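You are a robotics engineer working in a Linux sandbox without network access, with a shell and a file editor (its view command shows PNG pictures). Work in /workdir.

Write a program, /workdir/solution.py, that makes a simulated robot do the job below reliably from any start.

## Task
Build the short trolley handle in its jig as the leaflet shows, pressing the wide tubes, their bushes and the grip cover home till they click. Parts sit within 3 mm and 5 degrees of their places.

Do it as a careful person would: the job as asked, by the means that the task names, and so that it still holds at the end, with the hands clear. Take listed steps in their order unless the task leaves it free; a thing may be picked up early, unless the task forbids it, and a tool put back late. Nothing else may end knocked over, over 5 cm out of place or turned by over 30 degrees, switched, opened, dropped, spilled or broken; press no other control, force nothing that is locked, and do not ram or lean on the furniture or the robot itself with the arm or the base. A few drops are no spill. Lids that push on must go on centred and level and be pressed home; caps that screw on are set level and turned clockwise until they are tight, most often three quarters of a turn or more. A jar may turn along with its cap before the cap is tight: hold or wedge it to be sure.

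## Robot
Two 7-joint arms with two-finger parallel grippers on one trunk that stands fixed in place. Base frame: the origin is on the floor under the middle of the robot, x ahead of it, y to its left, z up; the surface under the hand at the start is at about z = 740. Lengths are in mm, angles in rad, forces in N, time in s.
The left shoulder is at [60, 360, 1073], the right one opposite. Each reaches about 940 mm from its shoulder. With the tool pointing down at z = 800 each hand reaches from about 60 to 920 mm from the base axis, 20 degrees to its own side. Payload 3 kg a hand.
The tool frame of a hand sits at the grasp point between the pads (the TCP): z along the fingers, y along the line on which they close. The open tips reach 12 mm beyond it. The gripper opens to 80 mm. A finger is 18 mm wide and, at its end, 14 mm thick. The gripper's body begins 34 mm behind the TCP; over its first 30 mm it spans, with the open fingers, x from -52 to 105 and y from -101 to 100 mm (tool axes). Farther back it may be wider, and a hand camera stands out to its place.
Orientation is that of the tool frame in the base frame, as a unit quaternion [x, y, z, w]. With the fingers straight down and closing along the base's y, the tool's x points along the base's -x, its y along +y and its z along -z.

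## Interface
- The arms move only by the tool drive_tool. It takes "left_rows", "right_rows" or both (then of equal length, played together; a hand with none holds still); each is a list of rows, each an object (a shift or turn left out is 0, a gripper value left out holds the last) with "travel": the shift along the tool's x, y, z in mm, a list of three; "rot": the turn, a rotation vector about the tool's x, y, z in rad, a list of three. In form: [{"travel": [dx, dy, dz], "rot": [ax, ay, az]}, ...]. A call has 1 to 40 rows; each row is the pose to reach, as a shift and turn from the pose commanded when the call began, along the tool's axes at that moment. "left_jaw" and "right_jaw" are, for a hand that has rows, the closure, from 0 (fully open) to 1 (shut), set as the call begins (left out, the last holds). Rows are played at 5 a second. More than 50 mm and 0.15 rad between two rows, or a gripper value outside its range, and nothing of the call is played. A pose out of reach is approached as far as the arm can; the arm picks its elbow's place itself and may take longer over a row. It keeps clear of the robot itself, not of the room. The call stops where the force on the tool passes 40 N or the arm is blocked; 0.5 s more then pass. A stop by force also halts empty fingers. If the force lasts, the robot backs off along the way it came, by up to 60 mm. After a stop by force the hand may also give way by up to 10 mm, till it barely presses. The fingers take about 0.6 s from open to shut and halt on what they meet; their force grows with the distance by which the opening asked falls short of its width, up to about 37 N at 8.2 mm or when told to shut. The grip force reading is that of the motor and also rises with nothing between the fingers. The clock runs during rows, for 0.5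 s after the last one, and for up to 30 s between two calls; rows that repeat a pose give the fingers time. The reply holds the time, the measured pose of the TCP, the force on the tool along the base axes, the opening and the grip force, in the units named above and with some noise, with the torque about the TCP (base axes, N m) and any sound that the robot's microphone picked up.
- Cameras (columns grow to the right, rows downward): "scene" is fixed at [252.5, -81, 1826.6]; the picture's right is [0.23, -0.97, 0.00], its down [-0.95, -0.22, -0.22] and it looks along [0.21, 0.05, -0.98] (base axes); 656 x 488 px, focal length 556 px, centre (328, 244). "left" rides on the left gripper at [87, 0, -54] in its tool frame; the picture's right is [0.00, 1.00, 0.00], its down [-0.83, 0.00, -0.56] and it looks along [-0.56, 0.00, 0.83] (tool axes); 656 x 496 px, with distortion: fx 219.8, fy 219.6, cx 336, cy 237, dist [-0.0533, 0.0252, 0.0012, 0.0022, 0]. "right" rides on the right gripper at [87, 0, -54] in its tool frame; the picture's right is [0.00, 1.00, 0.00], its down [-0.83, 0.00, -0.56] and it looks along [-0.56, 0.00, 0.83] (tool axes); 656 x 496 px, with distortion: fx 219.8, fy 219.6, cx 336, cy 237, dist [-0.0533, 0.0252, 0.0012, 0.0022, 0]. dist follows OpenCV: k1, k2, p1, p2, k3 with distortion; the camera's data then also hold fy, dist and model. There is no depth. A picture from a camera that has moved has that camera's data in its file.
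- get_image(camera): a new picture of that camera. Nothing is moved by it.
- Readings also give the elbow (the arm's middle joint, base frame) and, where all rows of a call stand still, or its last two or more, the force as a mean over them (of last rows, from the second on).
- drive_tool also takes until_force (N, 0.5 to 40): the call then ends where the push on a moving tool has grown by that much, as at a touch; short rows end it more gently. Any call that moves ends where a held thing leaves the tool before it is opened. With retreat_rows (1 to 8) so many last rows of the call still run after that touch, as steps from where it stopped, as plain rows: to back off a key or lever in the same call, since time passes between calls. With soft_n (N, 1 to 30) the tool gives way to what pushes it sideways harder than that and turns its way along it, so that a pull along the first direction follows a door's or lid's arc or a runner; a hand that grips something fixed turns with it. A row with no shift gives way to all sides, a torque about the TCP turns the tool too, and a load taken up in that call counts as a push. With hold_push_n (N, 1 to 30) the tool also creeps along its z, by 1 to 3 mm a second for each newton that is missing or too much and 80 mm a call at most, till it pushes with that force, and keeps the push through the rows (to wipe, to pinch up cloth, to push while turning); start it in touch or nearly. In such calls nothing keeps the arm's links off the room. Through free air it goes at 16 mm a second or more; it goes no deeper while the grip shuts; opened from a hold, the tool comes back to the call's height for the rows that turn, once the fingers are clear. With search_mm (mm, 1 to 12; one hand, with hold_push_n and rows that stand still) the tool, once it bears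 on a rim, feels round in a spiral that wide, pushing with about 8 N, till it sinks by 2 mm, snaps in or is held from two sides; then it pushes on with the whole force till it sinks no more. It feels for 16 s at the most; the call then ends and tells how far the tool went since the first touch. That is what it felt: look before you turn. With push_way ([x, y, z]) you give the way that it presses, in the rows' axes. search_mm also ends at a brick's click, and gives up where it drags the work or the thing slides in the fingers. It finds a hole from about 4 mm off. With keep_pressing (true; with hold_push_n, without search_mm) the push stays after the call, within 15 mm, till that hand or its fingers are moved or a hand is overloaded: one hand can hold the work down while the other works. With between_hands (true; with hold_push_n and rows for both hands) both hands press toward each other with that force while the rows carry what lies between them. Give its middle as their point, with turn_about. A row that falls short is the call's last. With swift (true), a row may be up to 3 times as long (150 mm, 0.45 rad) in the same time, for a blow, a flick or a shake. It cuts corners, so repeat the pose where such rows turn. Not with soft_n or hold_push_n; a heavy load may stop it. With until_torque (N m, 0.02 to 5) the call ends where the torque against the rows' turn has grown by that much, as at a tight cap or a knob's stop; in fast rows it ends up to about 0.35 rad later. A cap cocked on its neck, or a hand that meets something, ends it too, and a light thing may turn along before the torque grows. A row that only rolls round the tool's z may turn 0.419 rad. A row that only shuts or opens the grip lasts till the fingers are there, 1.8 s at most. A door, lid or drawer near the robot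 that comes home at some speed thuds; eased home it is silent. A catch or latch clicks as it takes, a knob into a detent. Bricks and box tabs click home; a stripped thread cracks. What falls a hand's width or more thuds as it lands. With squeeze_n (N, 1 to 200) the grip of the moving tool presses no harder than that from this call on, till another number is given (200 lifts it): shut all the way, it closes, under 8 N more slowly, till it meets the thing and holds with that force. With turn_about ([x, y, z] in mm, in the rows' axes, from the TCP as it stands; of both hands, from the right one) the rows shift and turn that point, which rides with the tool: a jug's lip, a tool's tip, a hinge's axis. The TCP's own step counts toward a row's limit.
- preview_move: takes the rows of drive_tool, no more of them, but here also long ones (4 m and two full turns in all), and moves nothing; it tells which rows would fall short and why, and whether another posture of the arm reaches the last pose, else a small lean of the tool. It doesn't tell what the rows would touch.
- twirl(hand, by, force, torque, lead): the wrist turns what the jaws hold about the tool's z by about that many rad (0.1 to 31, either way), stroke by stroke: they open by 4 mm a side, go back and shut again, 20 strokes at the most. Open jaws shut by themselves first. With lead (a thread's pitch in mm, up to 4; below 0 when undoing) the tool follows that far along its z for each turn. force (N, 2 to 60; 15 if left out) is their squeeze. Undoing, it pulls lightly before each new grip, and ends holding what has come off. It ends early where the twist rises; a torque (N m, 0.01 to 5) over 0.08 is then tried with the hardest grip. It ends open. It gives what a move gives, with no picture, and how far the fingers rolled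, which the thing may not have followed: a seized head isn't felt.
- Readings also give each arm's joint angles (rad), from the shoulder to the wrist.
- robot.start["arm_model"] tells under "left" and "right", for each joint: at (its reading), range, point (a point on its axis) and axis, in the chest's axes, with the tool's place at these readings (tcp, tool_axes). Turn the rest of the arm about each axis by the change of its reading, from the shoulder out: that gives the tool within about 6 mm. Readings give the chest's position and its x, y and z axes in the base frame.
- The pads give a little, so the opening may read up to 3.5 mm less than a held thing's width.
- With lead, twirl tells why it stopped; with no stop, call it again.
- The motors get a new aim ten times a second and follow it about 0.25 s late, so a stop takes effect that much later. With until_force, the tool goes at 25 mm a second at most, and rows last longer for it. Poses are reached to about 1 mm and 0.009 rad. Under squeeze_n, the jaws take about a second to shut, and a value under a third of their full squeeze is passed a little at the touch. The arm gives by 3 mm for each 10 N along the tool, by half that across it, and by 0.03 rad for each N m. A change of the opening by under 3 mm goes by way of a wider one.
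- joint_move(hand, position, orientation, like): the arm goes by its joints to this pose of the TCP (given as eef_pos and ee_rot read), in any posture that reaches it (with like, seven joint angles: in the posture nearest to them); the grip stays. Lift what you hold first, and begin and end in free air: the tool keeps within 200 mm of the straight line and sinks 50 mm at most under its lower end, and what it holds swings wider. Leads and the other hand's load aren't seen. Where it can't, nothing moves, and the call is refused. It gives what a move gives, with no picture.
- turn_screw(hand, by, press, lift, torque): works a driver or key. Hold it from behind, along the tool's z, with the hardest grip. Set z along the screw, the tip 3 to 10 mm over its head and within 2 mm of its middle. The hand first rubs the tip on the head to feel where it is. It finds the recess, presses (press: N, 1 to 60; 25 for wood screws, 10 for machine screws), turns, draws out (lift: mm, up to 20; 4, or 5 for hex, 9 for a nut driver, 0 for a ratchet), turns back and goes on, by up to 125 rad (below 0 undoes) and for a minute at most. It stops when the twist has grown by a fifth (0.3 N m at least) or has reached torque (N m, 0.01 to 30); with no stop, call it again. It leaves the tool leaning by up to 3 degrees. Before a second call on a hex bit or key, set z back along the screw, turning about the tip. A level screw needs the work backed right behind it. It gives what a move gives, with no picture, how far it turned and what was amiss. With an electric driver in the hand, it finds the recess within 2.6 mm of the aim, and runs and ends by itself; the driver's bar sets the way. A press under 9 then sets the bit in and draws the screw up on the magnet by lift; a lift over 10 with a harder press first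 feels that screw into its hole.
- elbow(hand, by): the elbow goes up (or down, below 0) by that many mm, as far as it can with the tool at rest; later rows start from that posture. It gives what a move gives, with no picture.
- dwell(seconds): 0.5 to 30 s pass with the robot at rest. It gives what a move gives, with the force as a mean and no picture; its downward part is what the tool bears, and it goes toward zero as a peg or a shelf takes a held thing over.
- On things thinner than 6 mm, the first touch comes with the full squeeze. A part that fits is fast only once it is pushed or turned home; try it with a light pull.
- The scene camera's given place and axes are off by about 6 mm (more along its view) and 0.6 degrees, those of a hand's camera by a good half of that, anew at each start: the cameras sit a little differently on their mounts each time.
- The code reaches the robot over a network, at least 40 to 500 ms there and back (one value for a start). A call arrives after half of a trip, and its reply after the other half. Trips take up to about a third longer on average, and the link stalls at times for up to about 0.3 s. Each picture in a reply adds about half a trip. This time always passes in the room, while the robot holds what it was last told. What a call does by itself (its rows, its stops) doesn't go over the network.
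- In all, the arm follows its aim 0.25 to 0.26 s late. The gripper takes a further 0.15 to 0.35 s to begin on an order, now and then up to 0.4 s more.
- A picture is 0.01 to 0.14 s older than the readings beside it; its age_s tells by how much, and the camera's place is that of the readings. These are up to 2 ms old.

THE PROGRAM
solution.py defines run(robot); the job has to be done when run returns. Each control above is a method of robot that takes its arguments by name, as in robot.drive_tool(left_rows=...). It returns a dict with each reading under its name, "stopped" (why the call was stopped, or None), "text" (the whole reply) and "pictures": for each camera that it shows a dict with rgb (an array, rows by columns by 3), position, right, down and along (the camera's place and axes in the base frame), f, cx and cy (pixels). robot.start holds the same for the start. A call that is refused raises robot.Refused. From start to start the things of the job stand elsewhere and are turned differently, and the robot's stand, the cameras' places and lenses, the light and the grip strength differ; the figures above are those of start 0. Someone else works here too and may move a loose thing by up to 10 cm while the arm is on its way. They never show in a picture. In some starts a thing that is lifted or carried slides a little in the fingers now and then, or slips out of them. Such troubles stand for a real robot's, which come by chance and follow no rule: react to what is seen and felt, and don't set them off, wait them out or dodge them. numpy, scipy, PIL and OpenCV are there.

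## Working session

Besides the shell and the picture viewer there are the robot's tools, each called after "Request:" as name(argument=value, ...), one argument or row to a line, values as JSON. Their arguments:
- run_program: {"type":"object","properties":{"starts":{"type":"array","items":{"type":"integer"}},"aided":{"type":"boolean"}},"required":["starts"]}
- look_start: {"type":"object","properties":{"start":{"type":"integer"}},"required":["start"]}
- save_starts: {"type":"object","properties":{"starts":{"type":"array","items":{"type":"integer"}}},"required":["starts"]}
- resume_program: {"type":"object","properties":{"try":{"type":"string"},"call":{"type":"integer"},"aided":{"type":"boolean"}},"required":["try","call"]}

Start 0 reads:
clock: 0.0
left_eef_pos: [621.5, 110.1, 1071.0]
left_ee_rot: [0.0, 1.0, 0.0, 0.0]
left_ft_force: [-0.5, 0.1, 0.6]
left_torque: [0.01, 0.01, 0.03]
left_grip_width: 80.1
left_grasp_force: 0.0
left_joint angles: [0.339, 0.201, 0.086, 1.808, -0.019, 1.133, 0.431]
left_elbow: [196.3, 308.4, 1365.6]
right_eef_pos: [479.9, -366.9, 1034.7]
right_ee_rot: [0.0, 1.0, 0.0, 0.0]
right_ft_force: [-0.4, -0.4, 0.8]
right_torque: [-0.01, 0.01, 0.02]
right_grip_width: 79.9
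right_grasp_force: 0.0
right_joint angles: [-0.042, -0.342, 0.024, 2.534, 0.01, 0.949, -0.024]
right_elbow: [33.0, -356.3, 1398.7]
chest position: [0.0, -0.0, 1073.1]
chest axes: [[1.0, 0.0, 0.0], [0.0, 1.0, 0.0], [0.0, 0.0, 1.0]]
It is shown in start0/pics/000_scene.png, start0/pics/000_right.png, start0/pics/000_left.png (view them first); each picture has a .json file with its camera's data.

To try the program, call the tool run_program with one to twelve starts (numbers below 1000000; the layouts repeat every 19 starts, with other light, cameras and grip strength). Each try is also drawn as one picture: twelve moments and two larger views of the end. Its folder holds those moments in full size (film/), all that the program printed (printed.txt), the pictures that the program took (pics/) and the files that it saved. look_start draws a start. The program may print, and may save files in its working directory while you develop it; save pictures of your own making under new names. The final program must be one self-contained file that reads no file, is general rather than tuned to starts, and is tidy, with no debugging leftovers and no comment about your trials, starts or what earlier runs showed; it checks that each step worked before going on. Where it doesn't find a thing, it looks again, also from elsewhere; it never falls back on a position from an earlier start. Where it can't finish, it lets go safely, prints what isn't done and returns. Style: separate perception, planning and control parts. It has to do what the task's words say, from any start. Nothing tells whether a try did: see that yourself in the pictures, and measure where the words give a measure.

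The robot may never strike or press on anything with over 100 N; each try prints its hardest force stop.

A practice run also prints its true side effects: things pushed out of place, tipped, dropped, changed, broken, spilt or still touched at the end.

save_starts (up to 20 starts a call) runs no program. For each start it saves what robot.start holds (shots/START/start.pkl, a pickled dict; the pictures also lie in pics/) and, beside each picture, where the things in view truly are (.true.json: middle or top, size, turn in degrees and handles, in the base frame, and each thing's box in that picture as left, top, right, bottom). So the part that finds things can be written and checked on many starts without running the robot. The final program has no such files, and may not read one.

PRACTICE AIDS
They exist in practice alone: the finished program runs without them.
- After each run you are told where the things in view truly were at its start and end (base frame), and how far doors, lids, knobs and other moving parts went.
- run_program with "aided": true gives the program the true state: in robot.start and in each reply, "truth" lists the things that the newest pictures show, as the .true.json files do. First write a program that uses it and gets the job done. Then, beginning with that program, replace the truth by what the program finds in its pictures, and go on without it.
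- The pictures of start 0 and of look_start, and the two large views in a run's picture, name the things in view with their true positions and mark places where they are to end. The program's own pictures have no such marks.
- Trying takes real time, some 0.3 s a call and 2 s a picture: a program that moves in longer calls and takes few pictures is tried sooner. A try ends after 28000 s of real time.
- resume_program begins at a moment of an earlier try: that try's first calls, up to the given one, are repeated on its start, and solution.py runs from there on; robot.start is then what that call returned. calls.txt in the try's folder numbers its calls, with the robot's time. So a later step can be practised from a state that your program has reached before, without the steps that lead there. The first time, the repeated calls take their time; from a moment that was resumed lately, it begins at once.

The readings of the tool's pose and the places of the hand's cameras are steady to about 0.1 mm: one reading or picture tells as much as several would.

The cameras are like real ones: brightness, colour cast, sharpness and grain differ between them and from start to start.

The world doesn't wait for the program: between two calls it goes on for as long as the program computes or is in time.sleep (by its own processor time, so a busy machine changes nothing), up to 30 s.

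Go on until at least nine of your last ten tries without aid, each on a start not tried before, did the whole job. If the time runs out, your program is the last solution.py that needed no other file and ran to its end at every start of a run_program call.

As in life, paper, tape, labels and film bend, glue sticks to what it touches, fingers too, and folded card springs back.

```bash
cd /workdir; ls -laR . | head -50; for f in start0/pics/*.json; do echo $f; cat $f; echo; done; nproc; free -g; python3 -V
```

```text
.:
total 16
drwxr-xr-x  4 agent agent 4096 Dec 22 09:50 .
drwxr-xr-x 22 root  root  4096 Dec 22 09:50 ..
drwxr-xr-x  2 agent agent 4096 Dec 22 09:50 pics
drwxr-xr-x  3 agent agent 4096 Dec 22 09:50 start0

./pics:
total 8
drwxr-xr-x 2 agent agent 4096 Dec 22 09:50 .
drwxr-xr-x 4 agent agent 4096 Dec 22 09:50 ..

./start0:
total 12
drwxr-xr-x 3 agent agent 4096 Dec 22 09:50 .
drwxr-xr-x 4 agent agent 4096 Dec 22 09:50 ..
drwxr-xr-x 2 agent agent 4096 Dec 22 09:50 pics

./start0/pics:
total 1244
drwxr-xr-x 2 agent agent   4096 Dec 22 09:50 .
drwxr-xr-x 3 agent agent   4096 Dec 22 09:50 ..
-rw-r--r-- 1 agent agent    272 Jan  1  1970 000_left.json
-rw-r--r-- 1 agent agent 413812 Jan  1  1970 000_left.png
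-rw-r--r-- 1 agent agent    271 Jan  1  1970 000_right.json
-rw-r--r-- 1 agent agent 390054 Jan  1  1970 000_right.png
-rw-r--r-- 1 agent agent    195 Jan  1  1970 000_scene.json
-rw-r--r-- 1 agent agent 439213 Jan  1  1970 000_scene.png
start0/pics/000_left.json
{"position": [534.1, 109.4, 1123.8], "right": [0.0002, 1.0, -0.0004], "down": [0.8277, 0.0001, 0.5612], "along": [0.5612, -0.0004, -0.8277], "f": 219.8, "cx": 336.0, "cy": 237.0, "fy": 219.6, "dist": [-0.0533, 0.0252, 0.0012, 0.0022, 0], "model": "radial", "age_s": 0.027}
start0/pics/000_right.json
{"position": [394.1, -367.8, 1088.0], "right": [0.0001, 1.0, -0.0004], "down": [0.8278, 0.0001, 0.561], "along": [0.561, -0.0003, -0.8278], "f": 219.8, "cx": 336.0, "cy": 237.0, "fy": 219.6, "dist": [-0.0533, 0.0252, 0.0012, 0.0022, 0], "model": "radial", "age_s": 0.039}
start0/pics/000_scene.json
{"position": [252.5, -81.0, 1826.6], "right": [0.2266, -0.974, 0.0], "down": [-0.9502, -0.2211, -0.2195], "along": [0.2138, 0.0497, -0.9756], "f": 556.3, "cx": 328.0, "cy": 244.0, "age_s": 0.027}
2
               total        used        free      shared  buff/cache   available
Mem:               3           0           3           0           0           3
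Swap:              0           0           0
Python 3.13.15
```

View /workdir/start0/pics/000_scene.png

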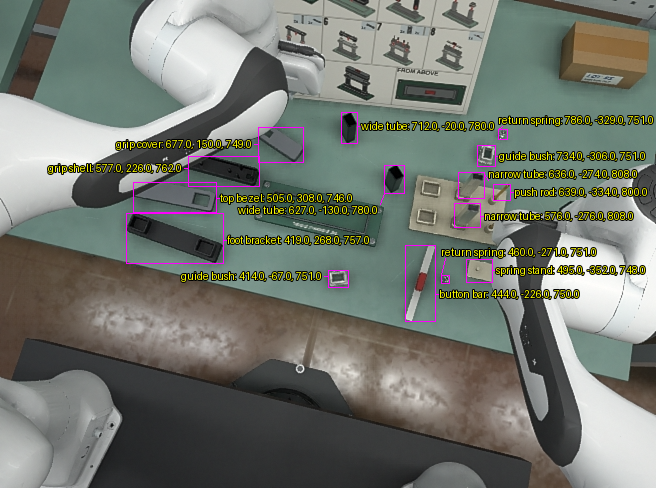

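View /workdir/start0/pics/000_right.png

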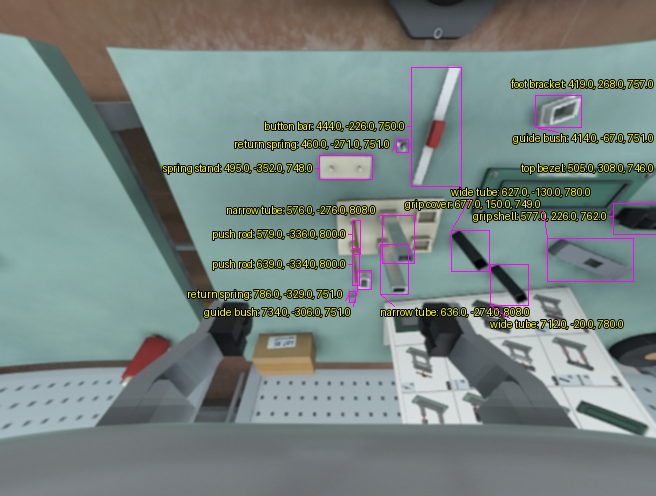

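View /workdir/start0/pics/000_left.png

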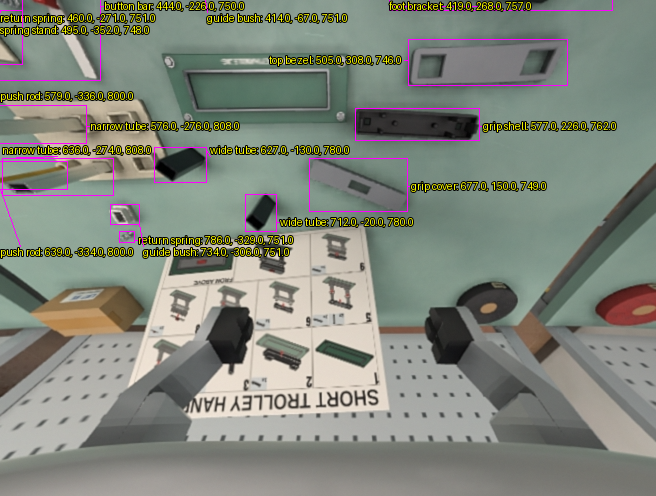

